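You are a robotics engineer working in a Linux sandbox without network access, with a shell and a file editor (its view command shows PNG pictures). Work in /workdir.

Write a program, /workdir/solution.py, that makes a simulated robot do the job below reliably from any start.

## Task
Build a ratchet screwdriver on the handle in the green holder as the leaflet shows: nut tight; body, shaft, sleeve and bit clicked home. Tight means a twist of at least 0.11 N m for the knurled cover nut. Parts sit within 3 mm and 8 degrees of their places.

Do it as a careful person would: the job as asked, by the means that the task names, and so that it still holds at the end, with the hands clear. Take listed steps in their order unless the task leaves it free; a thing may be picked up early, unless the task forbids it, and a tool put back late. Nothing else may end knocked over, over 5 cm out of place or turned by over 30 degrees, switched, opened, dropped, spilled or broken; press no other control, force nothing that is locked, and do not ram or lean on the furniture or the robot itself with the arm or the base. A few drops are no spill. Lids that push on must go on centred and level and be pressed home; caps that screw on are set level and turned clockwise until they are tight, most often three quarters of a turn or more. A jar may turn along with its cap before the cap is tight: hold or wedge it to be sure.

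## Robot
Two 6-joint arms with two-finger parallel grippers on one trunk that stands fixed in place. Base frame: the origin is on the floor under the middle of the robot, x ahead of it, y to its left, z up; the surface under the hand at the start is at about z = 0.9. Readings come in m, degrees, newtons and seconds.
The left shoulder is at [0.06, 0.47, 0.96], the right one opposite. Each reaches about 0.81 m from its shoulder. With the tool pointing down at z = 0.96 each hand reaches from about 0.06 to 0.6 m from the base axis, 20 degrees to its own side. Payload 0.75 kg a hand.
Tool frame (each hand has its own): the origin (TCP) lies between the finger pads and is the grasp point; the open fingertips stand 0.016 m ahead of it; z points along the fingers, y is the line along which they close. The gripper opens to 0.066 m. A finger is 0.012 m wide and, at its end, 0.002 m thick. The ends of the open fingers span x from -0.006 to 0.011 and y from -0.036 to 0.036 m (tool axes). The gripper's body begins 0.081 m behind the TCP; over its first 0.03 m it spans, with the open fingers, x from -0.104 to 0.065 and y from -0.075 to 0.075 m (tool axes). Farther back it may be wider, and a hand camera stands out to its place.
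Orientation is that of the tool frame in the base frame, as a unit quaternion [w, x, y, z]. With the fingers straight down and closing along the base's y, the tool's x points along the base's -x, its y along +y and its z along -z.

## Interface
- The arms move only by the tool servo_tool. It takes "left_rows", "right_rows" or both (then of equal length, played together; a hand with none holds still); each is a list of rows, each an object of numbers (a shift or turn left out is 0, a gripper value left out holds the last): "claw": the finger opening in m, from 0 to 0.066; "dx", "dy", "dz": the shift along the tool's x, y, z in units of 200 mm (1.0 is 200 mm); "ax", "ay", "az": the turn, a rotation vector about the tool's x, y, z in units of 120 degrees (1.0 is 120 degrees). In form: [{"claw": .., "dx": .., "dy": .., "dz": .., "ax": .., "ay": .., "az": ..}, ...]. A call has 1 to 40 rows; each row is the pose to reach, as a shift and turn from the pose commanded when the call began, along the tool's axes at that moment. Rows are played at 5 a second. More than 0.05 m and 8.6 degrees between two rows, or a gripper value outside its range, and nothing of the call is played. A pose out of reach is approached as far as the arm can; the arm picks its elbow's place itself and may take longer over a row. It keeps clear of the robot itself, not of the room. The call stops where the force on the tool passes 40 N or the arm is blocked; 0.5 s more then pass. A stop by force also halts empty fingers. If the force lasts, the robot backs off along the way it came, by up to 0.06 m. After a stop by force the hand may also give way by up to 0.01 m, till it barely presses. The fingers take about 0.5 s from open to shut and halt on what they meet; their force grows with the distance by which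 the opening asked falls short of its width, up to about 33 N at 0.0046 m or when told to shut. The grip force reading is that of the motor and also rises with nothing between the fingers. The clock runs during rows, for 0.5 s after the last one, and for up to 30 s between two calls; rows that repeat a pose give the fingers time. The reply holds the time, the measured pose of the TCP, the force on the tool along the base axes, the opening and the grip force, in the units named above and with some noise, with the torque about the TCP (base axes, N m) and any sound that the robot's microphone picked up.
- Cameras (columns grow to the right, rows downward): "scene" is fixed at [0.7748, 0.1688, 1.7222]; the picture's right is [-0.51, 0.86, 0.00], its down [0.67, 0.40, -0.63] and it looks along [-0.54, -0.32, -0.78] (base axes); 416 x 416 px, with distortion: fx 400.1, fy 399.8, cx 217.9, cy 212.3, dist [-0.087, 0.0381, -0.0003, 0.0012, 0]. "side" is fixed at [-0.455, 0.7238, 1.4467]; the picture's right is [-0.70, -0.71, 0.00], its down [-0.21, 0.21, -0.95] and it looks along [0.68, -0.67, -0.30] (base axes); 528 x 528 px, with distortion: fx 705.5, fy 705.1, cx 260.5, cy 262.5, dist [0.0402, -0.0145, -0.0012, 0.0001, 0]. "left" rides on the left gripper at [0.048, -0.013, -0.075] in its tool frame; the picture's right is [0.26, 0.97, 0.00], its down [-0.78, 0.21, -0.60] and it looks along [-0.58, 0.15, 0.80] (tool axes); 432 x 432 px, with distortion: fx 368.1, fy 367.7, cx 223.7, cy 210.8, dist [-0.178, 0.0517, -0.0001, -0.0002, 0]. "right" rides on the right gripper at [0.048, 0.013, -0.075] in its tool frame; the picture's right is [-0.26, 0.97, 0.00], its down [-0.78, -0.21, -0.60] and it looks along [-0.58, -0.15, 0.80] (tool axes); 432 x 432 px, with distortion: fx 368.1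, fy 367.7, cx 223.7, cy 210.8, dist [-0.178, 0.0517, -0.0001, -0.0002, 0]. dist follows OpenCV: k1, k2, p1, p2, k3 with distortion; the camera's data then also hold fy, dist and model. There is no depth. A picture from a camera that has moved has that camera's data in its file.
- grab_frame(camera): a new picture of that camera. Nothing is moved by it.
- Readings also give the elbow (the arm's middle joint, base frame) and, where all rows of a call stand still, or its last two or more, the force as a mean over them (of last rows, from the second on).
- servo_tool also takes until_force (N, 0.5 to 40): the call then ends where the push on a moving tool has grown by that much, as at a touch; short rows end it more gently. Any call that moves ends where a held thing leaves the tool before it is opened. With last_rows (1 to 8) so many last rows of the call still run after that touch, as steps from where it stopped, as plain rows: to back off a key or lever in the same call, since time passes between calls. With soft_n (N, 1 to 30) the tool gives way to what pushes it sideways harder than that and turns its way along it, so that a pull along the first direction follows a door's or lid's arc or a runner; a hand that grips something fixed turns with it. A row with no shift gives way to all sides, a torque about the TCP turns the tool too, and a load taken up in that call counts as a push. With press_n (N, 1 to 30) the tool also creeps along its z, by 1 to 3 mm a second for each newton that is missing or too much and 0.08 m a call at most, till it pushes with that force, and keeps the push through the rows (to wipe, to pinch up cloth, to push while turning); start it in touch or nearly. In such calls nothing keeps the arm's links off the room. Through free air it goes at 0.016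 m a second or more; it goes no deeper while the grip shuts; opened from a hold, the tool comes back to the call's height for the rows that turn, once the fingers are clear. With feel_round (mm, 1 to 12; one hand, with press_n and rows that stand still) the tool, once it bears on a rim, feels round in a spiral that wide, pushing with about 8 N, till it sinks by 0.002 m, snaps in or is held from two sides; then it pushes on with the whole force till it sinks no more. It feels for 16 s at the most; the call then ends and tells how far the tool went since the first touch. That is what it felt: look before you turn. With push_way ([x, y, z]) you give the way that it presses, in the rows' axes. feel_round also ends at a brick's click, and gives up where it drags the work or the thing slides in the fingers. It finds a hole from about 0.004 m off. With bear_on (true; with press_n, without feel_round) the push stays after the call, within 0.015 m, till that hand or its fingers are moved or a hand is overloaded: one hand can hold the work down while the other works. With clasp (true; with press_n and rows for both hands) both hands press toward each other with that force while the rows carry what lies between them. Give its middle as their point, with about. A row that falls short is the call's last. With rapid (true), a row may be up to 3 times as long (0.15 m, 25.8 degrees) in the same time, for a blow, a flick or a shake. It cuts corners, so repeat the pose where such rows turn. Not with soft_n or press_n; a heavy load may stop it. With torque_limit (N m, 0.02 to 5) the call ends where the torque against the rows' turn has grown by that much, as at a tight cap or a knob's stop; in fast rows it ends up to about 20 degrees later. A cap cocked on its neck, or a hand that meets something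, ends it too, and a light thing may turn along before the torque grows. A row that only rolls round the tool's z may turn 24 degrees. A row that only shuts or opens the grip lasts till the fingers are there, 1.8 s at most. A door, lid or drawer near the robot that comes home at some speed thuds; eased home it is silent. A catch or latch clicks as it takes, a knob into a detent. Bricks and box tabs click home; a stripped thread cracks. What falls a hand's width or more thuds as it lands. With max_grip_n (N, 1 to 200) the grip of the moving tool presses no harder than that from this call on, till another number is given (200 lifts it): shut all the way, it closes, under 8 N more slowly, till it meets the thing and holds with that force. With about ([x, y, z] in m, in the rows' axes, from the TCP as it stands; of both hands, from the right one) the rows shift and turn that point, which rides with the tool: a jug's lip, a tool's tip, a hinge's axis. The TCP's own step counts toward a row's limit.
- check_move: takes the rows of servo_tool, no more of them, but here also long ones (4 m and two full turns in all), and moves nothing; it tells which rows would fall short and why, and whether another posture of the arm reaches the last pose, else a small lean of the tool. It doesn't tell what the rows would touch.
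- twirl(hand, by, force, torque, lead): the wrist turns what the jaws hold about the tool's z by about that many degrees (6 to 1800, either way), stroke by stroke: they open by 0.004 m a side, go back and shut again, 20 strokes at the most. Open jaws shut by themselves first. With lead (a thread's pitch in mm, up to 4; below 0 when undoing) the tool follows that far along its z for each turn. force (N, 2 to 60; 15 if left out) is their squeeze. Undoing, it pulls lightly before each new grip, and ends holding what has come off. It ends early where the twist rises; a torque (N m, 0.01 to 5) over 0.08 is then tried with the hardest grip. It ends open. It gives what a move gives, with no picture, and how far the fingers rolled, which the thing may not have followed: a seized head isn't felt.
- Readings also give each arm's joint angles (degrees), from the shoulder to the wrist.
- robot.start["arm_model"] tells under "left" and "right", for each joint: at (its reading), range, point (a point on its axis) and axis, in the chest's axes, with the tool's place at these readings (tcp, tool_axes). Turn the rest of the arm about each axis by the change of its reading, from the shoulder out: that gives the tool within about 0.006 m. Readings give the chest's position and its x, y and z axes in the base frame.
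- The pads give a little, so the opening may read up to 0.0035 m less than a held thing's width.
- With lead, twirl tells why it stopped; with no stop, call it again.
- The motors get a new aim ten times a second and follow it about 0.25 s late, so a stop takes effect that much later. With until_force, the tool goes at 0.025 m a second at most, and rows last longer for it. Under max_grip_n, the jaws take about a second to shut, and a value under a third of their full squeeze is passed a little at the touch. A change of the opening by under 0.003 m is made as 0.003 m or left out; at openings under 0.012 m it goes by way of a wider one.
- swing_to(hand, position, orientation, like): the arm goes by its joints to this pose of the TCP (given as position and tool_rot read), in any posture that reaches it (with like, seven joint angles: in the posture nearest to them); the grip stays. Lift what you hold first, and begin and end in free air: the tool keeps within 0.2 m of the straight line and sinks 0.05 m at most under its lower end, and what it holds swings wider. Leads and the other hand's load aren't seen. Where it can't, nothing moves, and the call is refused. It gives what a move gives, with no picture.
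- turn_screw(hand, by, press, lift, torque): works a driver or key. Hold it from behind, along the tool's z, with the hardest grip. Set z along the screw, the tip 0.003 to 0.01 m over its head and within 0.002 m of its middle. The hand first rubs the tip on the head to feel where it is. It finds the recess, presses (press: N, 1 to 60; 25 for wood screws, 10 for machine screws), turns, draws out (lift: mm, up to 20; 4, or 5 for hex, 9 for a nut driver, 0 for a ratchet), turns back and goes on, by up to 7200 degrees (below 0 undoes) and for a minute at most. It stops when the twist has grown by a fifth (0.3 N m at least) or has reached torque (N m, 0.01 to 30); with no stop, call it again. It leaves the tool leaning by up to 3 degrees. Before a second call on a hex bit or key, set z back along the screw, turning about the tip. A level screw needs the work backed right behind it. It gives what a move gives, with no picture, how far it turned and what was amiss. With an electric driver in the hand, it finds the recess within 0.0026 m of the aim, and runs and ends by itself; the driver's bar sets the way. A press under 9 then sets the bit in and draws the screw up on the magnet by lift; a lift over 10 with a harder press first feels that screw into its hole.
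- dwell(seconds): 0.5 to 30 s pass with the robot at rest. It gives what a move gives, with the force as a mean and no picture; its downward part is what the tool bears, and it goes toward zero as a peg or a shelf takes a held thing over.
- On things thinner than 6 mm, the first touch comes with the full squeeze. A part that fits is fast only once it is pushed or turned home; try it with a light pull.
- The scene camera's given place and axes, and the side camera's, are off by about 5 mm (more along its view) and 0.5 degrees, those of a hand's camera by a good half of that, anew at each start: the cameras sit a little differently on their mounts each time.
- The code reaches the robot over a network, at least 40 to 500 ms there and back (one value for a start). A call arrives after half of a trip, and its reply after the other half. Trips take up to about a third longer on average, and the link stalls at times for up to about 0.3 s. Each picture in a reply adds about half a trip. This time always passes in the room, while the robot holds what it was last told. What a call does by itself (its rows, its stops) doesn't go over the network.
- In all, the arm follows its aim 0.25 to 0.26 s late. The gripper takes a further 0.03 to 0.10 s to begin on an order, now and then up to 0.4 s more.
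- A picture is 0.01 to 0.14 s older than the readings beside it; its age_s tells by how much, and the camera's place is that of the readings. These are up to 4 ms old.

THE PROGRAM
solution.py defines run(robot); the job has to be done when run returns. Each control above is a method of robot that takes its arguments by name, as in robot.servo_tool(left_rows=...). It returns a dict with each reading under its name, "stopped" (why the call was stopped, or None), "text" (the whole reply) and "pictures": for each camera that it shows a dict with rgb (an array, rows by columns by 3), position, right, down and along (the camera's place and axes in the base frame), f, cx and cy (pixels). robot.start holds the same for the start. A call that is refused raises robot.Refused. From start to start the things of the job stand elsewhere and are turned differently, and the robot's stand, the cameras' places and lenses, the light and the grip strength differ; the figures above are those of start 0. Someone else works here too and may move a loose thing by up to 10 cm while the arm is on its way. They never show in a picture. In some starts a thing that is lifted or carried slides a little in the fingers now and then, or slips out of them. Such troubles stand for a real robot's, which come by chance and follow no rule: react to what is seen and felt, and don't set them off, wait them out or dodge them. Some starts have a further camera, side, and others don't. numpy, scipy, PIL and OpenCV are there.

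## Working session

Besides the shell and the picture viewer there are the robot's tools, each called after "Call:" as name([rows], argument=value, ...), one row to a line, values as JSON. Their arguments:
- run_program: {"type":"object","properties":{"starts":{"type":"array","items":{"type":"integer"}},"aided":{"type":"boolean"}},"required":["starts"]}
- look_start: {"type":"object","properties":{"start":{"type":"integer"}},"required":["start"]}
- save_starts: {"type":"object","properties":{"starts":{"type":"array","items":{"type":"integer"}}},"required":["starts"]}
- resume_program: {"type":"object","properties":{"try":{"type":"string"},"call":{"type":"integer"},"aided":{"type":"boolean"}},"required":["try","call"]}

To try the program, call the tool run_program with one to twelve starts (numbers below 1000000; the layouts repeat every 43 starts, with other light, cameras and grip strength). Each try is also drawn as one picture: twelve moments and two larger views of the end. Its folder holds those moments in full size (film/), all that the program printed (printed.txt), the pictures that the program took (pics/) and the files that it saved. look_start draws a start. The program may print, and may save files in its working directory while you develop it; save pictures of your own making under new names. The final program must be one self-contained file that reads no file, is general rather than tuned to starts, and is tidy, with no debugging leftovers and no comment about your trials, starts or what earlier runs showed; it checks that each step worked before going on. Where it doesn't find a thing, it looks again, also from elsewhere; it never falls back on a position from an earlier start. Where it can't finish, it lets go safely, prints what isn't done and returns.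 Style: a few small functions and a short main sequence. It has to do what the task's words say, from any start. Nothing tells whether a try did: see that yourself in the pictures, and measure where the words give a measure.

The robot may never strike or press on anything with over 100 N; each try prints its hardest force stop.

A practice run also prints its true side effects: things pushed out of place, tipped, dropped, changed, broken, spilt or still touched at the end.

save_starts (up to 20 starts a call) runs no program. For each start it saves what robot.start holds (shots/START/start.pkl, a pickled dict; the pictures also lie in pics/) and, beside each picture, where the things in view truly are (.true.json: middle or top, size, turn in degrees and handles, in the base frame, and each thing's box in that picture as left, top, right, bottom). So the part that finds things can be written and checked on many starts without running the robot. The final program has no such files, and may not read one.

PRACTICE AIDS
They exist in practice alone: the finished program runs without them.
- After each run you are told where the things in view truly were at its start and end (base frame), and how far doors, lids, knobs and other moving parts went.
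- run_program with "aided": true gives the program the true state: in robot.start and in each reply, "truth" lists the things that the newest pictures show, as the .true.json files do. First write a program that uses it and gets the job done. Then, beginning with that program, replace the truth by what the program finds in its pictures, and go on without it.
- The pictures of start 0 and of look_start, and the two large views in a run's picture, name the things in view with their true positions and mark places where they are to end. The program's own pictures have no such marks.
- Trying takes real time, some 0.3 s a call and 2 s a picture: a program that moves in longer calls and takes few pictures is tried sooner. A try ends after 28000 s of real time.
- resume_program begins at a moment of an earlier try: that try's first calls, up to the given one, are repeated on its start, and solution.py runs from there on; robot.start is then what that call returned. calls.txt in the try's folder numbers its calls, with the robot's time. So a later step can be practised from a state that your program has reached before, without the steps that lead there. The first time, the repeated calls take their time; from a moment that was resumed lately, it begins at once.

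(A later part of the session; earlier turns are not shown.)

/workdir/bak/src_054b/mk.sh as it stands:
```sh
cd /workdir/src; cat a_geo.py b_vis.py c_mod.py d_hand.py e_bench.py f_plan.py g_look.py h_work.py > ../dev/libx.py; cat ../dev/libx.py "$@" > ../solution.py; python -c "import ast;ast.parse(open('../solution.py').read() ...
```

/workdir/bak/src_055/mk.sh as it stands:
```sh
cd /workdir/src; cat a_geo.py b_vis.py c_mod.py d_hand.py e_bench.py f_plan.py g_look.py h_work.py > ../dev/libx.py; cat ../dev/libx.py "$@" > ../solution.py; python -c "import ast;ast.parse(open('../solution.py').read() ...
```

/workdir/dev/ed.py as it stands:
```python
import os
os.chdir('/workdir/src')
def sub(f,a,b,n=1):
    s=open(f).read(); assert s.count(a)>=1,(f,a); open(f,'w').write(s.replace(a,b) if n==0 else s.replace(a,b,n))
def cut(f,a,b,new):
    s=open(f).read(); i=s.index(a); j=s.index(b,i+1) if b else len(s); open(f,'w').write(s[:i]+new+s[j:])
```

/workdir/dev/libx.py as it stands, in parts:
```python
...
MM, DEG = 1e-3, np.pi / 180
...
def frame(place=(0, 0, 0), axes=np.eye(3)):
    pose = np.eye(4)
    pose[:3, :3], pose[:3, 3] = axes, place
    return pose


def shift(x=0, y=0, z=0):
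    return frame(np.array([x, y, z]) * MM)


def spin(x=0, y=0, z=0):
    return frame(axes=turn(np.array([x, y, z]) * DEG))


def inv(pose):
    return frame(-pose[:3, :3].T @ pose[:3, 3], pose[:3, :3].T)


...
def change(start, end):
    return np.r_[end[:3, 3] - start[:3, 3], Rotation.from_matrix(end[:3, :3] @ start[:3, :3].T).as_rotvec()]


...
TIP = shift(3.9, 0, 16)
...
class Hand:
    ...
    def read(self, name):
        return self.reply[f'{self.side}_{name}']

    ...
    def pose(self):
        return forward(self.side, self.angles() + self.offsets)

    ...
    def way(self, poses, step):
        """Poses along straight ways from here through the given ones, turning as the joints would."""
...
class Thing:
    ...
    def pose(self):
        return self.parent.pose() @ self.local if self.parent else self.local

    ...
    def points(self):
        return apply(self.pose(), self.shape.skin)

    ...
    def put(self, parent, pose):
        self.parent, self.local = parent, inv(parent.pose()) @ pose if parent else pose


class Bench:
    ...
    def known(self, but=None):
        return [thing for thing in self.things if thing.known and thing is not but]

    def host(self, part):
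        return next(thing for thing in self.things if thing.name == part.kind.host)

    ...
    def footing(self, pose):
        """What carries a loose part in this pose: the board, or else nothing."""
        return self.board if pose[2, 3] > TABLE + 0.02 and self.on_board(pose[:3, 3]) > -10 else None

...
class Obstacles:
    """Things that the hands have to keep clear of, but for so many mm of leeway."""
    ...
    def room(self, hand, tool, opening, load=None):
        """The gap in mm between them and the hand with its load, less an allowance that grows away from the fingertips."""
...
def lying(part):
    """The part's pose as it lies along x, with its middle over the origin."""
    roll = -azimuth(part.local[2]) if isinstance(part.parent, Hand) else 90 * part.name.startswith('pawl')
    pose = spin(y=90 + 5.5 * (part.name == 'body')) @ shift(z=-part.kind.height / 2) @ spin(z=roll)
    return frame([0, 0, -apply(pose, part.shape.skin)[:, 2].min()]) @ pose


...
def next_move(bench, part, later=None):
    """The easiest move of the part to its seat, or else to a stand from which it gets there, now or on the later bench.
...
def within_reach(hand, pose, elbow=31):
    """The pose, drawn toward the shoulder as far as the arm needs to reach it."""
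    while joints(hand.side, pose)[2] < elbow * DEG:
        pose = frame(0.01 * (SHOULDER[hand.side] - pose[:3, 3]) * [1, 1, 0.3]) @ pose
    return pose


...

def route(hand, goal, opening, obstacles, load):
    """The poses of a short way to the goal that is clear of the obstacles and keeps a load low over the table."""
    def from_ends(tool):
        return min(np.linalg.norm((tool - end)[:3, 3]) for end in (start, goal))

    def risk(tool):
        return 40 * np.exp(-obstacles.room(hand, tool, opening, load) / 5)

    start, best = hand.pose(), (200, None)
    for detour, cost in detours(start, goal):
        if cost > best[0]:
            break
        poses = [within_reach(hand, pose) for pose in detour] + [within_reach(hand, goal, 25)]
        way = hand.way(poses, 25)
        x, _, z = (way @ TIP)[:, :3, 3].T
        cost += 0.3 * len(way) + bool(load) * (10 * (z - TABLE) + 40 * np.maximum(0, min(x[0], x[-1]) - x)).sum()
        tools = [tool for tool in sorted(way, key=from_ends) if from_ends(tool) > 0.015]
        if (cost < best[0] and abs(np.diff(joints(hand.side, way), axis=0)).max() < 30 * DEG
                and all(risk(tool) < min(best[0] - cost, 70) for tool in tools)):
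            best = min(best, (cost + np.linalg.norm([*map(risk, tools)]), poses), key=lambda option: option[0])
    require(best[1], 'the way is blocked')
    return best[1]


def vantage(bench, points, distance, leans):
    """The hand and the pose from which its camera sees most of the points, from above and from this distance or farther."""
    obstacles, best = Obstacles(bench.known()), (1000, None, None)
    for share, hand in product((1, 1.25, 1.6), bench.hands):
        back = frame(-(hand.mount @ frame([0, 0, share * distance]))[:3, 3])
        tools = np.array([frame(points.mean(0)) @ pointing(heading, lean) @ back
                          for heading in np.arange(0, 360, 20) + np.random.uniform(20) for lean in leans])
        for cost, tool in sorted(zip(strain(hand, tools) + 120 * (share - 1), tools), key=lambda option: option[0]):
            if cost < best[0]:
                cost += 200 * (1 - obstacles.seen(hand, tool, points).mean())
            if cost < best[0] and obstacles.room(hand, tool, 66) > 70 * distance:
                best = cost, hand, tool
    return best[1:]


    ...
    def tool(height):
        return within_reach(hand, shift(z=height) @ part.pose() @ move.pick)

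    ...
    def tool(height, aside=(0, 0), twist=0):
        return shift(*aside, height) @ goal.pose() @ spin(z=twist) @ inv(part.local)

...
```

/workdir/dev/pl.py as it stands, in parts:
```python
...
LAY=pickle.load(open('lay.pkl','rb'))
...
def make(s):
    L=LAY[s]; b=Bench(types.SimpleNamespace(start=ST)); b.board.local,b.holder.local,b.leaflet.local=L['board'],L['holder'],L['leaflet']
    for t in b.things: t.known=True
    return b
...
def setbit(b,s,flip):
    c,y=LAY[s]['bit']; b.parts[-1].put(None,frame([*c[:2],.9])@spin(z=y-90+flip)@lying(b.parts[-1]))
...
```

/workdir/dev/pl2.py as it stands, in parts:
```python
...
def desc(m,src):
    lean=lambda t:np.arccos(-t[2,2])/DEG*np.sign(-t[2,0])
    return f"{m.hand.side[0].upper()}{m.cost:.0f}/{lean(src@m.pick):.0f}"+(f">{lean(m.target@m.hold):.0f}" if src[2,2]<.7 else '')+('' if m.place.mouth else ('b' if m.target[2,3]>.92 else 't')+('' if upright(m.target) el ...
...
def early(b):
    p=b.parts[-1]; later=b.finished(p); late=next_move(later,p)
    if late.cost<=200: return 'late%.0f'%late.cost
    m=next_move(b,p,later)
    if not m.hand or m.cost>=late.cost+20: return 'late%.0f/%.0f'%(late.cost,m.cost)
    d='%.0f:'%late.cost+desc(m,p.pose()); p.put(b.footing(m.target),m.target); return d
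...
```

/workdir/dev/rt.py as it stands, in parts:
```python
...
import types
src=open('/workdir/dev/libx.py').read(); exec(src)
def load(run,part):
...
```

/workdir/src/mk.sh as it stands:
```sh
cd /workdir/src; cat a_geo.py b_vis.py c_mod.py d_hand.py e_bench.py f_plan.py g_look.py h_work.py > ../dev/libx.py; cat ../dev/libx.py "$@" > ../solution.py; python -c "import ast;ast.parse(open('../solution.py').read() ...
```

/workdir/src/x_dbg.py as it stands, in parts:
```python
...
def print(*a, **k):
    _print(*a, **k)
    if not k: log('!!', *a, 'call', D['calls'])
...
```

```bash
cd /workdir/src; PYTHONPATH=../dev python - <<'E'
from ed import *
sub('f_plan.py', """        return min(np.linalg.norm((tool - end)[:3, 3]) for end in (start, goal))
""", """        \"\"\"How far the hand is from the nearer end of the way; a turn counts by the sweep of the gripper's back.\"\"\"
        return min(np.linalg.norm(change(end, tool) * np.repeat([1, 0.12], 3)) for end in (start, goal))
""")
E
sh mk.sh; cd ../dev; cat pl.py | head -30; cat > rt2.py <<'E'
from pl2 import *
import inspect
new_src=open('/workdir/dev/libx.py').read()
i=new_src.index('def route('); j=new_src.index('def vantage(')
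exec(new_src[i:j].replace('def route(','def route_old(').replace('np.repeat([1, 0.12], 3)','np.repeat([1, 0], 3)'))
def test(b,h,start,goal,opening,load,tag,out):
    h.pose=lambda:start
    ob=Obstacles(b.known(but=load)); res=[]
    for f in (route_old,route):
        np.random.seed(0); t0=time.time()
        try:
            w=h.way(f(h,goal,opening,ob,load),10); res.append((min(ob.room(h,t,opening,load) for t in w),len(w),time.time()-t0))
        except Mishap: res.append((-99,0,time.time()-t0))
    ends=min(ob.room(h,t,opening,load) for t in (start,within_reach(h,goal,25)))
    if min(r[0] for r in res)<min(ends-1,0) or abs(res[0][0]-res[1][0])>3 and min(r[0] for r in res)<3: out.append(f"{tag} ends{ends:.0f} old{res[0][0]:.0f}/{res[0][1]} new{res[1][0]:.0f}/{res[1][1]} {res[1][2]:.0f}s")
    del h.pose
def sim(b,p,m,out):
    h=m.hand; tool=within_reach(h,p.pose()@m.pick); clear=(p.points()[:,2].max()-(tool@TIP)[2,3])/MM+5
    test(b,h,h.rest,shift(z=clear+20)@tool,m.width+12,None,p.name+':to',out)
    p.parent,p.local=h,inv(m.hold); goal=m.target@m.hold
    test(b,h,shift(z=15+(20 if p.name=='shaft' else 0))@tool,shift(z=(m.place.mouth+30) if m.place.mouth else 20)@goal,m.width,p,p.name+':carry',out)
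    p.put(m.place.parent or b.footing(m.target),m.target)
    top=(p.points()[:,2].max()-(goal@TIP)[2,3])/MM
    test(b,h,shift(z=top+12)@goal,h.rest,m.width+7,None,p.name+':park',out)
for s in map(int,sys.argv[1:]):
    if s not in LAY or LAY[s]['board'] is None or LAY[s]['bit'] is None: continue
    b=make(s); t0=time.time(); setbit(b,s,0); out=[]; e=early(b)
    for p in b.parts:
        if os.environ.get('BIT') and p.name!='bit': p.parent,p.local=b.host(p),shift(*p.kind.seat); continue
        for k in range(5):
            m=next_move(b,p)
            if not m.hand: out.append(p.name+' NONE'); break
            sim(b,p,m,out)
            if p.parent is b.host(p): break
        p.parent,p.local=b.host(p),shift(*p.kind.seat)
    print(s,'|'.join(out),'%.0fs'%(time.time()-t0),flush=True)
E
python -c "
from pl import *
print(sorted(LAY))"; (timeout 500 python rt2.py 0 2 4 6 8 10 12 14 16 18 20 > /tmp/r1.txt 2>&1 & timeout 500 python rt2.py 34 1 3 5 7 9 11 15 17 19 > /tmp/r2.txt 2>&1; wait); cat /tmp/r1.txt /tmp/r2.txt | cut -c1-330
```

```text
from common import *; from libx import *
import types
Hand.mount_error=lambda s:np.zeros(6)
LAY=pickle.load(open('lay.pkl','rb'))
for s in (24,37):
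    G=pickle.load(open(f'/workdir/runs/029_start{s}/g.pkl','rb')); T={t['name']:t for g in G for t in g[5]}
    B=T['beige parts board']; LAY[s]['board']=frame([*B['centre'][:2],.925])@spin(z=B['yaw']+90); b=T.get('new cross-head bit'); LAY[s]['bit']=LAY[s]['bit'] or b and (b['centre'],b['yaw'])
LAY[34]["holder"]=frame([.596,-.069,.9])@spin(z=45); LAY[34]["leaflet"]=frame([.804,.011,.9])@spin(z=41)
ST=start(0)
def make(s):
    L=LAY[s]; b=Bench(types.SimpleNamespace(start=ST)); b.board.local,b.holder.local,b.leaflet.local=L['board'],L['holder'],L['leaflet']
    for t in b.things: t.known=True
    return b
def desc(m,src):
    lean=lambda t:np.arccos(-t[2,2])/DEG*np.sign(-t[2,0])
    return f"{m.hand.side[0].upper()}{m.cost:.0f}/{lean(src@m.grasp):.0f}"+(f">{lean(m.target@m.grasp):.0f}" if src[2,2]<.7 else '')+('' if m.place.mouth else 'b' if m.place.parent else 't')+('E' if m.width==25 else '')
def chain(b,p):
    out=[]
    for k in range(4):
        try: m=next_move(b,p)
        except Mishap: out.append('NONE'); break
        out.append(desc(m,p.pose())); p.put(m.place.parent,m.target)
        if p.parent is b.host(p): break
    p.parent,p.local=b.host(p),shift(*p.kind.seat)
    return ','.join(out)
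def early(b):
    p=b.parts[-1]
    try:
        m=next_move(b.finished(p),p)
        if m.cost<120: return 'late'
[0, 1, 2, 3, 4, 5, 6, 7, 8, 9, 10, 11, 12, 13, 14, 15, 16, 17, 18, 19, 20, 21, 22, 23, 24, 25, 26, 27, 28, 29, 30, 31, 32, 33, 34, 35, 36, 37, 38, 39]
0  167s
2  124s
4  160s
34  167s
1  165s
3  154s
```

```bash
cd /workdir/dev; python - <<'E'
s=open('rt2.py').read()
open('rt3.py','w').write(s[:s.index('for s in map(int')]+'''
L=LAY[0]; print(L['holder'].round(2)[:2].tolist(), L['leaflet'].round(3)[:2].tolist())
LAY[40]=dict(board=frame([.45,.126,.925])@spin(z=-3),holder=frame([.473,-.12,.9],L['holder'][:3,:3]),leaflet=frame([.69,-.204,.9],L['leaflet'][:3,:3]))
np.random.seed(1)
cases=[(.409,.034,az) for az in (-110,-105,-115,70,-95,-125)]
for x,y,az in cases:
    b=make(40); p=b.parts[-1]
    for q in b.parts[:-1]: q.parent,q.local=b.host(q),shift(*q.kind.seat)
    pose=frame([x,y,.925])@spin(z=az)@lying(p); p.put(b.board,pose); out=[]; t0=time.time(); d=[]
    for k in range(4):
        m=next_move(b,p)
        if not m.hand: out.append('NONE'); break
        d.append(desc(m,p.pose())+str((m.target[:2,3]*1000).round())); sim(b,p,m,out)
        if p.parent is b.host(p): break
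    print(az,d,'|'.join(out),'%.0fs'%(time.time()-t0),flush=True)
''')
E
(timeout 540 python rt3.py > /tmp/r1.txt 2>&1 & BIT=1 timeout 540 python rt2.py 5 7 9 11 15 17 19 21 23 25 27 29 31 33 > /tmp/r2.txt 2>&1; wait); cat /tmp/r1.txt /tmp/r2.txt | cut -c1-330
```

```text
[[1.0, 0.0, 0.0, 0.37], [-0.0, 1.0, 0.0, -0.17]] [[1.0, -0.008, 0.0, 0.571], [0.008, 1.0, 0.0, -0.222]]
-110 ['R154/45>-45b[448.  30.]', 'R49/35[ 473. -120.]']  22s
-105 ['R155/-45>45b[428.  30.]', 'R51/35[ 473. -120.]'] bit:carry ends6 old-12/43 new9/50 4s 27s
-115 ['R155/45>-45b[448.  30.]', 'R49/35[ 473. -120.]']  19s
70 ['L158/45>-45b[409.  50.]', 'R49/35[ 473. -120.]']  18s
-95 ['R155/-45>45b[428.  30.]', 'R51/35[ 473. -120.]'] bit:carry ends11 old-18/37 new9/44 3s 24s
-125 ['R157/40>-50b[448.  30.]', 'R49/35[ 473. -120.]']  20s
5  35s
7  35s
9  46s
11  39s
15  46s
17  45s
19  36s
21  52s
23  35s
25  25s
27  36s
31  33s
```

```bash
cd /workdir; cp -r src bak/src_058; cd src; sh mk.sh; cp ../solution.py ../bak/solution_final2.py; sh mk.sh x_dbg.py
```

```text
(no output)
```

Call:
run_program(starts=[121,126,127,128,129,130,131,132,133,134,135,136])

```text
start 121: the program ran to its end; ended at 2215 s after 904 calls; force stops 0; side effects: none; picture: runs/058_start121/film.png
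truly, at the start (base frame, m): small bronze bush middle [0.344, 0.199, 0.931], turned -83.0 degrees; steel pawl middle [0.349, 0.154, 0.929], turned -83.0 degrees; steel pawl middle [0.354, 0.109, 0.929], turned -83.0 degrees; ratchet gear middle [0.411, 0.136, 0.932], turned -83.0 degrees; fluted selector collar middle [0.423, 0.038, 0.932], turned -83.0 degrees; rod magnet middle [0.359, 0.064, 0.928], turned -83.0 degrees; ratchet body middle [0.405, 0.195, 0.927], turned -83.0 degrees; knurled cover nut middle [0.429, -0.019, 0.934], turned -83.0 degrees; screwdriver shaft middle [0.417, 0.086, 0.95], turned -83.0 degrees; bit holder sleeve middle [0.364, 0.02, 0.94], turned -83.0 degrees; new cross-head bit middle [0.437, -0.097, 0.903], turned -175.0 degrees; deep nineteen millimetre socket middle [0.374, -0.581, 0.938], turned -99.0 degrees; beige parts board middle [0.386, 0.093, 0.912], turned -83.0 degrees; short twelve millimetre socket middle [0.313, -0.639, 0.919], turned -96.0 degrees; deep twenty-four millimetre socket middle [0.449, -0.581, 0.938], turned -79.0 degrees; short twenty-two millimetre socket middle [0.385, -0.638, 0.919], turned -98.0 degrees
truly, at the end (base frame, m): small bronze bush middle [0.373, -0.17, 1.025], turned -120.0 degrees; steel pawl middle [0.373, -0.16, 1.033], turned 89.0 degrees; steel pawl middle [0.373, -0.18, 1.033], turned 89.0 degrees; ratchet gear middle [0.373, -0.17, 1.038], turned -154.0 degrees; fluted selector collar middle [0.373, -0.17, 1.026], turned -92.0 degrees; rod magnet middle [0.372, -0.171, 1.113], turned -96.0 degrees; ratchet body middle [0.373, -0.17, 1.017], turned -90.0 degrees; knurled cover nut middle [0.373, -0.17, 1.042], turned -109.0 degrees; screwdriver shaft middle [0.373, -0.171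, 1.078], turned -94.0 degrees; bit holder sleeve middle [0.373, -0.171, 1.118], turned -92.0 degrees; new cross-head bit middle [0.373, -0.17, 1.132], turned 89.0 degrees; deep nineteen millimetre socket middle [0.374, -0.581, 0.938], turned -99.0 degrees; short twelve millimetre socket middle [0.313, -0.639, 0.919], turned -96.0 degrees; deep twenty-four millimetre socket middle [0.449, -0.581, 0.938], turned -79.0 degrees; short twenty-two millimetre socket middle [0.385, -0.638, 0.919], turned -98.0 degrees; deep seventeen millimetre socket middle [0.452, -0.639, 0.938], turned -78.0 degrees

start 126: the program ran to its end; ended at 2034 s after 903 calls; force stops 0; side effects: none; picture: runs/058_start126/film.png
truly, at the start (base frame, m): small bronze bush middle [0.425, 0.237, 0.931], turned -93.0 degrees; steel pawl middle [0.423, 0.192, 0.929], turned -93.0 degrees; steel pawl middle [0.421, 0.147, 0.929], turned -93.0 degrees; ratchet gear middle [0.481, 0.164, 0.932], turned -93.0 degrees; fluted selector collar middle [0.477, 0.066, 0.932], turned -93.0 degrees; ratchet body middle [0.484, 0.224, 0.927], turned -93.0 degrees; knurled cover nut middle [0.474, 0.008, 0.934], turned -93.0 degrees; screwdriver shaft middle [0.479, 0.114, 0.95], turned -93.0 degrees; bit holder sleeve middle [0.416, 0.057, 0.94], turned -93.0 degrees; new cross-head bit middle [0.477, -0.047, 0.903], turned 24.0 degrees; short twelve millimetre socket middle [0.413, -0.589, 0.919], turned -96.0 degrees; deep nineteen millimetre socket middle [0.474, -0.531, 0.938], turned -99.0 degrees; beige parts board middle [0.45, 0.126, 0.912], turned -93.0 degrees; short nineteen millimetre socket middle [0.413, -0.65, 0.919], turned -94.0 degrees; short twenty-two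 millimetre socket middle [0.485, -0.588, 0.919], turned -98.0 degrees; deep twenty-four millimetre socket middle [0.549, -0.531, 0.938], turned -79.0 degrees
truly, at the end (base frame, m): small bronze bush middle [0.473, -0.12, 1.025], turned -121.0 degrees; steel pawl middle [0.473, -0.11, 1.033], turned 88.0 degrees; steel pawl middle [0.472, -0.13, 1.033], turned 88.0 degrees; ratchet gear middle [0.473, -0.12, 1.038], turned -90.0 degrees; fluted selector collar middle [0.473, -0.12, 1.026], turned -92.0 degrees; ratchet body middle [0.473, -0.12, 1.017], turned -92.0 degrees; knurled cover nut middle [0.473, -0.12, 1.042], turned -122.0 degrees; screwdriver shaft middle [0.473, -0.12, 1.078], turned -91.0 degrees; bit holder sleeve middle [0.473, -0.12, 1.118], turned -90.0 degrees; new cross-head bit middle [0.473, -0.12, 1.132], turned 89.0 degrees; short twelve millimetre socket middle [0.413, -0.589, 0.919], turned -96.0 degrees; deep nineteen millimetre socket middle [0.474, -0.531, 0.938], turned -99.0 degrees; short nineteen millimetre socket middle [0.413, -0.65, 0.919], turned -94.0 degrees; short twenty-two millimetre socket middle [0.485, -0.588, 0.919], turned -98.0 degrees; deep twenty-four millimetre socket middle [0.549, -0.531, 0.938], turned -79.0 degrees; short ten millimetre socket middle [0.483, -0.65, 0.919], turned -74.0 degrees
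the shaft is not where it was
the shaft is not where it was

start 127: the program ran to its end; ended at 1755 s after 788 calls; force stops 0; side effects: none; picture: runs/058_start127/film.png
truly, at the start (base frame, m): small bronze bush middle [0.38, 0.125, 0.931], turned -88.0 degrees; steel pawl middle [0.382, 0.08, 0.929], turned -88.0 degrees; steel pawl middle [0.384, 0.035, 0.929], turned -88.0 degrees; ratchet gear middle [0.443, 0.058, 0.932], turned -88.0 degrees; fluted selector collar middle [0.447, -0.04, 0.932], turned -88.0 degrees; rod magnet middle [0.386, -0.01, 0.928], turned -88.0 degrees; ratchet body middle [0.441, 0.117, 0.927], turned -88.0 degrees; knurled cover nut middle [0.45, -0.098, 0.934], turned -88.0 degrees; screwdriver shaft middle [0.445, 0.008, 0.95], turned -88.0 degrees; bit holder sleeve middle [0.388, -0.055, 0.94], turned -88.0 degrees; new cross-head bit middle [0.509, -0.086, 0.903], turned -145.0 degrees; beige parts board middle [0.415, 0.016, 0.912], turned -88.0 degrees; bare screwdriver handle middle [0.423, -0.27, 0.962], turned -90.0 degrees
truly, at the end (base frame, m): small bronze bush middle [0.423, -0.27, 1.025], turned -151.0 degrees; steel pawl middle [0.423, -0.261, 1.033], turned 90.0 degrees; steel pawl middle [0.423, -0.28, 1.033], turned -91.0 degrees; ratchet gear middle [0.423, -0.27, 1.038], turned -148.0 degrees; fluted selector collar middle [0.423, -0.27, 1.026], turned -91.0 degrees; rod magnet middle [0.423, -0.271, 1.113], turned -120.0 degrees; ratchet body middle [0.423, -0.27, 1.017], turned -91.0 degrees; knurled cover nut middle [0.423, -0.27, 1.042], turned -92.0 degrees; screwdriver shaft middle [0.423, -0.27, 1.078], turned -88.0 degrees; bit holder sleeve middle [0.423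, -0.27, 1.118], turned -88.0 degrees; new cross-head bit middle [0.423, -0.271, 1.132], turned 33.0 degrees; bare screwdriver handle middle [0.423, -0.27, 0.962], turned -91.0 degrees; deep nineteen millimetre socket middle [0.424, -0.681, 0.938], turned -99.0 degrees; screwdriver leaflet middle [0.612, -0.365, 1.033], turned -86.0 degrees; short twelve millimetre socket middle [0.363, -0.739, 0.919], turned -96.0 degrees; deep twenty-four millimetre socket middle [0.499, -0.681, 0.938], turned -79.0 degrees

start 128: the program ran to its end; ended at 2106 s after 858 calls; force stops 0; side effects: none; picture: runs/058_start128/film.png
truly, at the start (base frame, m): small bronze bush middle [0.416, 0.241, 0.931], turned -98.0 degrees; steel pawl middle [0.41, 0.197, 0.929], turned -98.0 degrees; steel pawl middle [0.404, 0.152, 0.929], turned -98.0 degrees; ratchet gear middle [0.466, 0.164, 0.932], turned -98.0 degrees; fluted selector collar middle [0.452, 0.067, 0.932], turned -98.0 degrees; rod magnet middle [0.397, 0.108, 0.928], turned -98.0 degrees; ratchet body middle [0.474, 0.223, 0.927], turned -98.0 degrees; knurled cover nut middle [0.444, 0.009, 0.934], turned -98.0 degrees; screwdriver shaft middle [0.459, 0.114, 0.95], turned -98.0 degrees; bit holder sleeve middle [0.391, 0.063, 0.94], turned -98.0 degrees; new cross-head bit middle [0.358, -0.073, 0.903], turned 34.0 degrees; deep nineteen millimetre socket middle [0.424, -0.531, 0.938], turned -99.0 degrees; short twelve millimetre socket middle [0.363, -0.589, 0.919], turned -96.0 degrees; short twenty-two millimetre socket middle [0.435, -0.588, 0.919], turned -98.0 degrees; beige parts board middle [0.431, 0.128, 0.912], turned -98.0 degrees; short nineteen millimetre socket middle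 [0.363, -0.65, 0.919], turned -94.0 degrees
truly, at the end (base frame, m): small bronze bush middle [0.423, -0.12, 1.025], turned -59.0 degrees; steel pawl middle [0.423, -0.11, 1.033], turned 88.0 degrees; steel pawl middle [0.423, -0.13, 1.033], turned 89.0 degrees; ratchet gear middle [0.423, -0.12, 1.038], turned -83.0 degrees; fluted selector collar middle [0.423, -0.12, 1.026], turned -93.0 degrees; rod magnet middle [0.423, -0.12, 1.113], turned -109.0 degrees; ratchet body middle [0.423, -0.12, 1.017], turned -91.0 degrees; knurled cover nut middle [0.423, -0.12, 1.042], turned -124.0 degrees; screwdriver shaft middle [0.423, -0.12, 1.078], turned -144.0 degrees; bit holder sleeve middle [0.423, -0.12, 1.118], turned -85.0 degrees; new cross-head bit middle [0.423, -0.12, 1.132], turned 160.0 degrees; deep nineteen millimetre socket middle [0.424, -0.531, 0.938], turned -99.0 degrees; short twelve millimetre socket middle [0.363, -0.589, 0.919], turned -96.0 degrees; short twenty-two millimetre socket middle [0.435, -0.588, 0.919], turned -98.0 degrees; short nineteen millimetre socket middle [0.363, -0.65, 0.919], turned -94.0 degrees; deep twenty-four millimetre socket middle [0.499, -0.531, 0.938], turned -79.0 degrees

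start 129: the program ran to its end; ended at 1809 s after 805 calls; force stops 0; side effects: none; picture: runs/058_start129/film.png
truly, at the start (base frame, m): small bronze bush middle [0.365, 0.202, 0.931], turned -90.0 degrees; steel pawl middle [0.365, 0.157, 0.929], turned -90.0 degrees; steel pawl middle [0.365, 0.112, 0.929], turned -90.0 degrees; ratchet gear middle [0.425, 0.132, 0.932], turned -90.0 degrees; fluted selector collar middle [0.425, 0.034, 0.932], turned -90.0 degrees; rod magnet middle [0.365, 0.067, 0.928], turned -90.0 degrees; ratchet body middle [0.425, 0.192, 0.927], turned -90.0 degrees; knurled cover nut middle [0.425, -0.024, 0.934], turned -90.0 degrees; screwdriver shaft middle [0.425, 0.082, 0.95], turned -90.0 degrees; bit holder sleeve middle [0.365, 0.022, 0.94], turned -90.0 degrees; new cross-head bit middle [0.426, -0.101, 0.903], turned 69.0 degrees; deep nineteen millimetre socket middle [0.374, -0.581, 0.938], turned -99.0 degrees; beige parts board middle [0.395, 0.092, 0.912], turned -90.0 degrees; deep twenty-four millimetre socket middle [0.449, -0.581, 0.938], turned -79.0 degrees; short twelve millimetre socket middle [0.313, -0.639, 0.919], turned -96.0 degrees; short twenty-two millimetre socket middle [0.385, -0.638, 0.919], turned -98.0 degrees
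truly, at the end (base frame, m): small bronze bush middle [0.373, -0.17, 1.025], turned -122.0 degrees; steel pawl middle [0.372, -0.16, 1.033], turned 90.0 degrees; steel pawl middle [0.372, -0.18, 1.033], turned 90.0 degrees; ratchet gear middle [0.372, -0.17, 1.038], turned -154.0 degrees; fluted selector collar middle [0.373, -0.17, 1.026], turned -91.0 degrees; rod magnet middle [0.372, -0.17, 1.113], turned -151.0 degrees; ratchet body middle [0.373, -0.17, 1.017], turned -90.0 degrees; knurled cover nut middle [0.373, -0.17, 1.042], turned -122.0 degrees; screwdriver shaft middle [0.372, -0.17, 1.078], turned -94.0 degrees; bit holder sleeve middle [0.372, -0.17, 1.118], turned -92.0 degrees; new cross-head bit middle [0.372, -0.17, 1.132], turned 29.0 degrees; deep nineteen millimetre socket middle [0.374, -0.581, 0.938], turned -99.0 degrees; short twelve millimetre socket middle [0.313, -0.639, 0.919], turned -96.0 degrees; deep twenty-four millimetre socket middle [0.449, -0.581, 0.938], turned -79.0 degrees; short twenty-two millimetre socket middle [0.385, -0.638, 0.919], turned -98.0 degrees; deep seventeen millimetre socket middle [0.452, -0.639, 0.938], turned -78.0 degrees

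start 130: the program ran to its end; ended at 1850 s after 775 calls; force stops 0; side effects: none; picture: runs/058_start130/film.png
truly, at the start (base frame, m): small bronze bush middle [0.366, 0.147, 0.931], turned -74.0 degrees; steel pawl middle [0.379, 0.104, 0.929], turned -74.0 degrees; steel pawl middle [0.392, 0.061, 0.929], turned -74.0 degrees; ratchet gear middle [0.443, 0.097, 0.932], turned -74.0 degrees; fluted selector collar middle [0.471, 0.003, 0.932], turned -74.0 degrees; rod magnet middle [0.404, 0.017, 0.928], turned -74.0 degrees; ratchet body middle [0.426, 0.154, 0.927], turned -74.0 degrees; knurled cover nut middle [0.488, -0.053, 0.934], turned -74.0 degrees; screwdriver shaft middle [0.458, 0.049, 0.95], turned -74.0 degrees; bit holder sleeve middle [0.417, -0.026, 0.94], turned -74.0 degrees; new cross-head bit middle [0.395, -0.152, 0.903], turned 97.0 degrees; bare screwdriver handle middle [0.423, -0.22, 0.962], turned -90.0 degrees; beige parts board middle [0.426, 0.05, 0.912], turned -74.0 degrees; screwdriver leaflet middle [0.64, -0.25, 1.033], turned -90.0 degrees
truly, at the end (base frame, m): small bronze bush middle [0.423, -0.22, 1.025], turned -91.0 degrees; steel pawl middle [0.423, -0.21, 1.033], turned 88.0 degrees; steel pawl middle [0.422, -0.23, 1.033], turned -90.0 degrees; ratchet gear middle [0.423, -0.22, 1.038], turned -88.0 degrees; fluted selector collar middle [0.423, -0.22, 1.026], turned -92.0 degrees; rod magnet middle [0.422, -0.22, 1.113], turned -90.0 degrees; ratchet body middle [0.423, -0.22, 1.017], turned -91.0 degrees; knurled cover nut middle [0.423, -0.22, 1.042], turned -91.0 degrees; screwdriver shaft middle [0.423, -0.22, 1.078], turned -88.0 degrees; bit holder sleeve middle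 [0.422, -0.22, 1.118], turned -88.0 degrees; new cross-head bit middle [0.422, -0.22, 1.132], turned 33.0 degrees; deep nineteen millimetre socket middle [0.424, -0.631, 0.938], turned -99.0 degrees; bare screwdriver handle middle [0.423, -0.22, 0.962], turned -91.0 degrees; short twelve millimetre socket middle [0.363, -0.689, 0.919], turned -96.0 degrees; deep twenty-four millimetre socket middle [0.499, -0.631, 0.938], turned -79.0 degrees; short twenty-two millimetre socket middle [0.435, -0.688, 0.919], turned -98.0 degrees

start 131: the program ran to its end; ended at 1165 s after 441 calls; force stops 0; side effects: rs nut is still touched; picture: runs/058_start131/film.png
truly, at the start (base frame, m): small bronze bush middle [0.387, 0.071, 0.931], turned -83.0 degrees; steel pawl middle [0.392, 0.026, 0.929], turned -83.0 degrees; steel pawl middle [0.397, -0.019, 0.929], turned -83.0 degrees; ratchet gear middle [0.455, 0.008, 0.932], turned -83.0 degrees; fluted selector collar middle [0.466, -0.089, 0.932], turned -83.0 degrees; rod magnet middle [0.403, -0.063, 0.928], turned -83.0 degrees; ratchet body middle [0.448, 0.068, 0.927], turned -83.0 degrees; knurled cover nut middle [0.473, -0.147, 0.934], turned -83.0 degrees; screwdriver shaft middle [0.46, -0.042, 0.95], turned -83.0 degrees; bit holder sleeve middle [0.408, -0.108, 0.94], turned -83.0 degrees; new cross-head bit middle [0.484, -0.278, 0.903], turned 162.0 degrees; bare screwdriver handle middle [0.423, -0.32, 0.962], turned -90.0 degrees; beige parts board middle [0.43, -0.035, 0.912], turned -83.0 degrees
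truly, at the end (base frame, m): small bronze bush middle [0.423, -0.32, 1.025], turned -152.0 degrees; steel pawl middle [0.423, -0.31, 1.033], turned -91.0 degrees; steel pawl middle [0.423, -0.33, 1.033], turned -90.0 degrees; ratchet gear middle [0.423, -0.319, 1.038], turned -81.0 degrees; fluted selector collar middle [0.464, -0.091, 0.932], turned -84.0 degrees; ratchet body middle [0.423, -0.32, 1.017], turned -90.0 degrees; knurled cover nut middle [0.153, -0.555, 1.485], turned -116.0 degrees; screwdriver shaft middle [0.46, -0.042, 0.95], turned -83.0 degrees; bit holder sleeve middle [0.408, -0.108, 0.94], turned -83.0 degrees; new cross-head bit middle [0.484, -0.278, 0.903], turned 162.0 degrees
stopped in row 5 (right hand): the held thing left the tool; the commanded pose is now the measured one
the collar is askew in the fingers
the collar can not be put down
the collar can not be put down
the collar can not be put down
the collar can not be put down
the collar can not be put down
the collar can not be put down
the collar can not be put down
the collar can not be put down
the collar can not be put down
the collar can not be put down
Not done: collar, nut, shaft, magnet, sleeve, bit
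the collar can not be put down
the collar can not be put down
the collar can not be put down
the collar can not be put down
the collar can not be put down
the collar can not be put down
the collar can not be put down
the collar can not be put down
the collar can not be put down
the collar can not be put down
the collar can not be put down
the collar can not be put down
the arm is held back
the collar can not be put down
the collar can not be put down
the collar can not be put down
the collar can not be put down
the collar can not be put down
the collar can not be put down
the collar can not be put down
the collar can not be put down
the collar can not be put down
the collar can not be put down
the collar can not be put down

start 132: the program ran to its end; ended at 1953 s after 903 calls; force stops 0; side effects: none; picture: runs/058_start132/film.png
truly, at the start (base frame, m): small bronze bush middle [0.332, 0.205, 0.931], turned -90.0 degrees; steel pawl middle [0.332, 0.16, 0.929], turned -90.0 degrees; steel pawl middle [0.332, 0.115, 0.929], turned -90.0 degrees; ratchet gear middle [0.392, 0.136, 0.932], turned -90.0 degrees; fluted selector collar middle [0.392, 0.038, 0.932], turned -90.0 degrees; rod magnet middle [0.332, 0.07, 0.928], turned -90.0 degrees; ratchet body middle [0.392, 0.196, 0.927], turned -90.0 degrees; knurled cover nut middle [0.392, -0.02, 0.934], turned -90.0 degrees; screwdriver shaft middle [0.392, 0.086, 0.95], turned -90.0 degrees; bit holder sleeve middle [0.332, 0.025, 0.94], turned -90.0 degrees; new cross-head bit middle [0.356, -0.079, 0.903], turned -97.0 degrees; deep nineteen millimetre socket middle [0.374, -0.581, 0.938], turned -99.0 degrees; beige parts board middle [0.362, 0.095, 0.912], turned -90.0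 degrees; deep twenty-four millimetre socket middle [0.449, -0.581, 0.938], turned -79.0 degrees; short twelve millimetre socket middle [0.313, -0.639, 0.919], turned -96.0 degrees; short twenty-two millimetre socket middle [0.385, -0.638, 0.919], turned -98.0 degrees
truly, at the end (base frame, m): small bronze bush middle [0.373, -0.17, 1.025], turned -150.0 degrees; steel pawl middle [0.373, -0.16, 1.033], turned 90.0 degrees; steel pawl middle [0.373, -0.18, 1.033], turned 90.0 degrees; ratchet gear middle [0.373, -0.17, 1.038], turned -88.0 degrees; fluted selector collar middle [0.373, -0.17, 1.026], turned -91.0 degrees; rod magnet middle [0.372, -0.171, 1.113], turned -122.0 degrees; ratchet body middle [0.373, -0.17, 1.017], turned -90.0 degrees; knurled cover nut middle [0.373, -0.17, 1.042], turned -90.0 degrees; screwdriver shaft middle [0.373, -0.17, 1.078], turned -88.0 degrees; bit holder sleeve middle [0.373, -0.17, 1.118], turned -87.0 degrees; new cross-head bit middle [0.372, -0.17, 1.132], turned 91.0 degrees; deep nineteen millimetre socket middle [0.374, -0.581, 0.938], turned -99.0 degrees; short twelve millimetre socket middle [0.313, -0.639, 0.919], turned -96.0 degrees; deep twenty-four millimetre socket middle [0.449, -0.581, 0.938], turned -79.0 degrees; short twenty-two millimetre socket middle [0.385, -0.638, 0.919], turned -98.0 degrees; deep seventeen millimetre socket middle [0.452, -0.639, 0.938], turned -78.0 degrees
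the bush is not where it was

start 133: the program ran to its end; ended at 2012 s after 884 calls; force stops 0; side effects: none; picture: runs/058_start133/film.png
truly, at the start (base frame, m): small bronze bush middle [0.333, 0.174, 0.931], turned -81.0 degrees; steel pawl middle [0.341, 0.13, 0.929], turned -81.0 degrees; steel pawl middle [0.348, 0.085, 0.929], turned -81.0 degrees; ratchet gear middle [0.404, 0.115, 0.932], turned -81.0 degrees; fluted selector collar middle [0.42, 0.018, 0.932], turned -81.0 degrees; rod magnet middle [0.355, 0.041, 0.928], turned -81.0 degrees; ratchet body middle [0.394, 0.174, 0.927], turned -81.0 degrees; knurled cover nut middle [0.429, -0.039, 0.934], turned -81.0 degrees; screwdriver shaft middle [0.412, 0.065, 0.95], turned -81.0 degrees; bit holder sleeve middle [0.363, -0.004, 0.94], turned -81.0 degrees; new cross-head bit middle [0.322, -0.124, 0.903], turned 84.0 degrees; bare screwdriver handle middle [0.373, -0.22, 0.962], turned -90.0 degrees; beige parts board middle [0.381, 0.07, 0.912], turned -81.0 degrees; screwdriver leaflet middle [0.583, -0.297, 1.033], turned -89.0 degrees
truly, at the end (base frame, m): small bronze bush middle [0.372, -0.22, 1.025], turned -121.0 degrees; steel pawl middle [0.373, -0.21, 1.033], turned 90.0 degrees; steel pawl middle [0.373, -0.23, 1.033], turned 90.0 degrees; ratchet gear middle [0.372, -0.22, 1.038], turned -153.0 degrees; fluted selector collar middle [0.372, -0.22, 1.026], turned -90.0 degrees; rod magnet middle [0.372, -0.22, 1.113], turned -81.0 degrees; ratchet body middle [0.373, -0.22, 1.017], turned -90.0 degrees; knurled cover nut middle [0.373, -0.22, 1.042], turned -90.0 degrees; screwdriver shaft middle [0.372, -0.22, 1.078], turned -92.0 degrees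; bit holder sleeve middle [0.372, -0.22, 1.118], turned -88.0 degrees; new cross-head bit middle [0.372, -0.22, 1.132], turned 92.0 degrees; deep nineteen millimetre socket middle [0.374, -0.631, 0.938], turned -99.0 degrees; bare screwdriver handle middle [0.373, -0.22, 0.962], turned -90.0 degrees; deep twenty-four millimetre socket middle [0.449, -0.631, 0.938], turned -79.0 degrees; short twelve millimetre socket middle [0.313, -0.689, 0.919], turned -96.0 degrees; short twenty-two millimetre socket middle [0.385, -0.688, 0.919], turned -98.0 degrees

start 134: the program ran to its end; ended at 2435 s after 1025 calls; force stops 0; side effects: none; picture: runs/058_start134/film.png
truly, at the start (base frame, m): small bronze bush middle [0.361, 0.263, 0.931], turned -92.0 degrees; steel pawl middle [0.359, 0.218, 0.929], turned -92.0 degrees; steel pawl middle [0.357, 0.173, 0.929], turned -92.0 degrees; ratchet gear middle [0.418, 0.19, 0.932], turned -92.0 degrees; fluted selector collar middle [0.414, 0.093, 0.932], turned -92.0 degrees; rod magnet middle [0.356, 0.128, 0.928], turned -92.0 degrees; ratchet body middle [0.42, 0.25, 0.927], turned -92.0 degrees; knurled cover nut middle [0.412, 0.035, 0.934], turned -92.0 degrees; screwdriver shaft middle [0.416, 0.14, 0.95], turned -92.0 degrees; bit holder sleeve middle [0.354, 0.083, 0.94], turned -92.0 degrees; deep nineteen millimetre socket middle [0.424, -0.531, 0.938], turned -99.0 degrees; beige parts board middle [0.387, 0.152, 0.912], turned -92.0 degrees; short twelve millimetre socket middle [0.363, -0.589, 0.919], turned -96.0 degrees; short twenty-two millimetre socket middle [0.435, -0.588, 0.919], turned -98.0 degrees; short nineteen millimetre socket middle [0.363, -0.65, 0.919],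 turned -94.0 degrees; deep twenty-four millimetre socket middle [0.499, -0.531, 0.938], turned -79.0 degrees
truly, at the end (base frame, m): small bronze bush middle [0.423, -0.12, 1.025], turned -120.0 degrees; steel pawl middle [0.423, -0.11, 1.033], turned 88.0 degrees; steel pawl middle [0.422, -0.13, 1.033], turned 88.0 degrees; ratchet gear middle [0.423, -0.12, 1.038], turned -90.0 degrees; fluted selector collar middle [0.423, -0.12, 1.026], turned -93.0 degrees; rod magnet middle [0.423, -0.12, 1.113], turned -124.0 degrees; ratchet body middle [0.423, -0.12, 1.017], turned -92.0 degrees; knurled cover nut middle [0.423, -0.12, 1.042], turned -125.0 degrees; screwdriver shaft middle [0.423, -0.12, 1.078], turned -90.0 degrees; bit holder sleeve middle [0.423, -0.12, 1.118], turned -92.0 degrees; new cross-head bit middle [0.423, -0.12, 1.132], turned 30.0 degrees; deep nineteen millimetre socket middle [0.424, -0.531, 0.938], turned -99.0 degrees; short twelve millimetre socket middle [0.363, -0.589, 0.919], turned -96.0 degrees; short twenty-two millimetre socket middle [0.435, -0.588, 0.919], turned -98.0 degrees; short nineteen millimetre socket middle [0.363, -0.65, 0.919], turned -94.0 degrees; deep twenty-four millimetre socket middle [0.499, -0.531, 0.938], turned -79.0 degrees
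the shaft is not where it was

start 135: the program ran to its end; ended at 1956 s after 876 calls; force stops 0; side effects: none; picture: runs/058_start135/film.png
truly, at the start (base frame, m): small bronze bush middle [0.4, 0.18, 0.931], turned -94.0 degrees; steel pawl middle [0.397, 0.135, 0.929], turned -94.0 degrees; steel pawl middle [0.394, 0.09, 0.929], turned -94.0 degrees; ratchet gear middle [0.455, 0.105, 0.932], turned -94.0 degrees; fluted selector collar middle [0.448, 0.008, 0.932], turned -94.0 degrees; rod magnet middle [0.39, 0.045, 0.928], turned -94.0 degrees; ratchet body middle [0.459, 0.165, 0.927], turned -94.0 degrees; knurled cover nut middle [0.444, -0.05, 0.934], turned -94.0 degrees; screwdriver shaft middle [0.451, 0.055, 0.95], turned -94.0 degrees; bit holder sleeve middle [0.387, 0.0, 0.94], turned -94.0 degrees; new cross-head bit middle [0.514, -0.12, 0.903], turned 6.0 degrees; bare screwdriver handle middle [0.423, -0.22, 0.962], turned -90.0 degrees; beige parts board middle [0.422, 0.068, 0.912], turned -94.0 degrees; screwdriver leaflet middle [0.637, -0.268, 1.033], turned -90.0 degrees
truly, at the end (base frame, m): small bronze bush middle [0.423, -0.22, 1.025], turned -55.0 degrees; steel pawl middle [0.423, -0.21, 1.033], turned 88.0 degrees; steel pawl middle [0.422, -0.23, 1.033], turned 88.0 degrees; ratchet gear middle [0.423, -0.22, 1.038], turned -154.0 degrees; fluted selector collar middle [0.423, -0.22, 1.026], turned -93.0 degrees; rod magnet middle [0.423, -0.22, 1.113], turned -128.0 degrees; ratchet body middle [0.423, -0.22, 1.017], turned -92.0 degrees; knurled cover nut middle [0.423, -0.22, 1.042], turned -123.0 degrees; screwdriver shaft middle [0.423, -0.22, 1.078], turned -94.0 degrees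; bit holder sleeve middle [0.423, -0.22, 1.118], turned -93.0 degrees; new cross-head bit middle [0.423, -0.22, 1.132], turned 142.0 degrees; deep nineteen millimetre socket middle [0.424, -0.631, 0.938], turned -99.0 degrees; bare screwdriver handle middle [0.423, -0.22, 0.962], turned -92.0 degrees; short twelve millimetre socket middle [0.363, -0.689, 0.919], turned -96.0 degrees; deep twenty-four millimetre socket middle [0.499, -0.631, 0.938], turned -79.0 degrees; short twenty-two millimetre socket middle [0.435, -0.688, 0.919], turned -98.0 degrees

start 136: the program ran to its end; ended at 1941 s after 809 calls; force stops 0; side effects: none; picture: runs/058_start136/film.png
truly, at the start (base frame, m): small bronze bush middle [0.431, 0.185, 0.931], turned -94.0 degrees; steel pawl middle [0.428, 0.141, 0.929], turned -94.0 degrees; steel pawl middle [0.425, 0.096, 0.929], turned -94.0 degrees; ratchet gear middle [0.486, 0.111, 0.932], turned -94.0 degrees; fluted selector collar middle [0.479, 0.014, 0.932], turned -94.0 degrees; rod magnet middle [0.421, 0.051, 0.928], turned -94.0 degrees; ratchet body middle [0.49, 0.171, 0.927], turned -94.0 degrees; knurled cover nut middle [0.475, -0.044, 0.934], turned -94.0 degrees; screwdriver shaft middle [0.482, 0.061, 0.95], turned -94.0 degrees; bit holder sleeve middle [0.418, 0.006, 0.94], turned -94.0 degrees; new cross-head bit middle [0.322, -0.066, 0.903], turned 0.0 degrees; bare screwdriver handle middle [0.423, -0.22, 0.962], turned -90.0 degrees; beige parts board middle [0.453, 0.074, 0.912], turned -94.0 degrees; screwdriver leaflet middle [0.636, -0.298, 1.033], turned -90.0 degrees
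truly, at the end (base frame, m): small bronze bush middle [0.423, -0.22, 1.025], turned -120.0 degrees; steel pawl middle [0.423, -0.21, 1.033], turned 90.0 degrees; steel pawl middle [0.423, -0.23, 1.033], turned 89.0 degrees; ratchet gear middle [0.423, -0.22, 1.038], turned -86.0 degrees; fluted selector collar middle [0.423, -0.22, 1.026], turned -92.0 degrees; rod magnet middle [0.423, -0.22, 1.113], turned -122.0 degrees; ratchet body middle [0.423, -0.22, 1.017], turned -90.0 degrees; knurled cover nut middle [0.423, -0.22, 1.042], turned -91.0 degrees; screwdriver shaft middle [0.423, -0.22, 1.078], turned -86.0 degrees; bit holder sleeve middle [0.423, -0.22, 1.118], turned -88.0 degrees; new cross-head bit middle [0.423, -0.22, 1.132], turned 96.0 degrees; deep nineteen millimetre socket middle [0.424, -0.631, 0.938], turned -99.0 degrees; bare screwdriver handle middle [0.423, -0.22, 0.962], turned -90.0 degrees; short twelve millimetre socket middle [0.363, -0.689, 0.919], turned -96.0 degrees; deep twenty-four millimetre socket middle [0.499, -0.631, 0.938], turned -79.0 degrees; short twenty-two millimetre socket middle [0.435, -0.688, 0.919], turned -98.0 degrees
```

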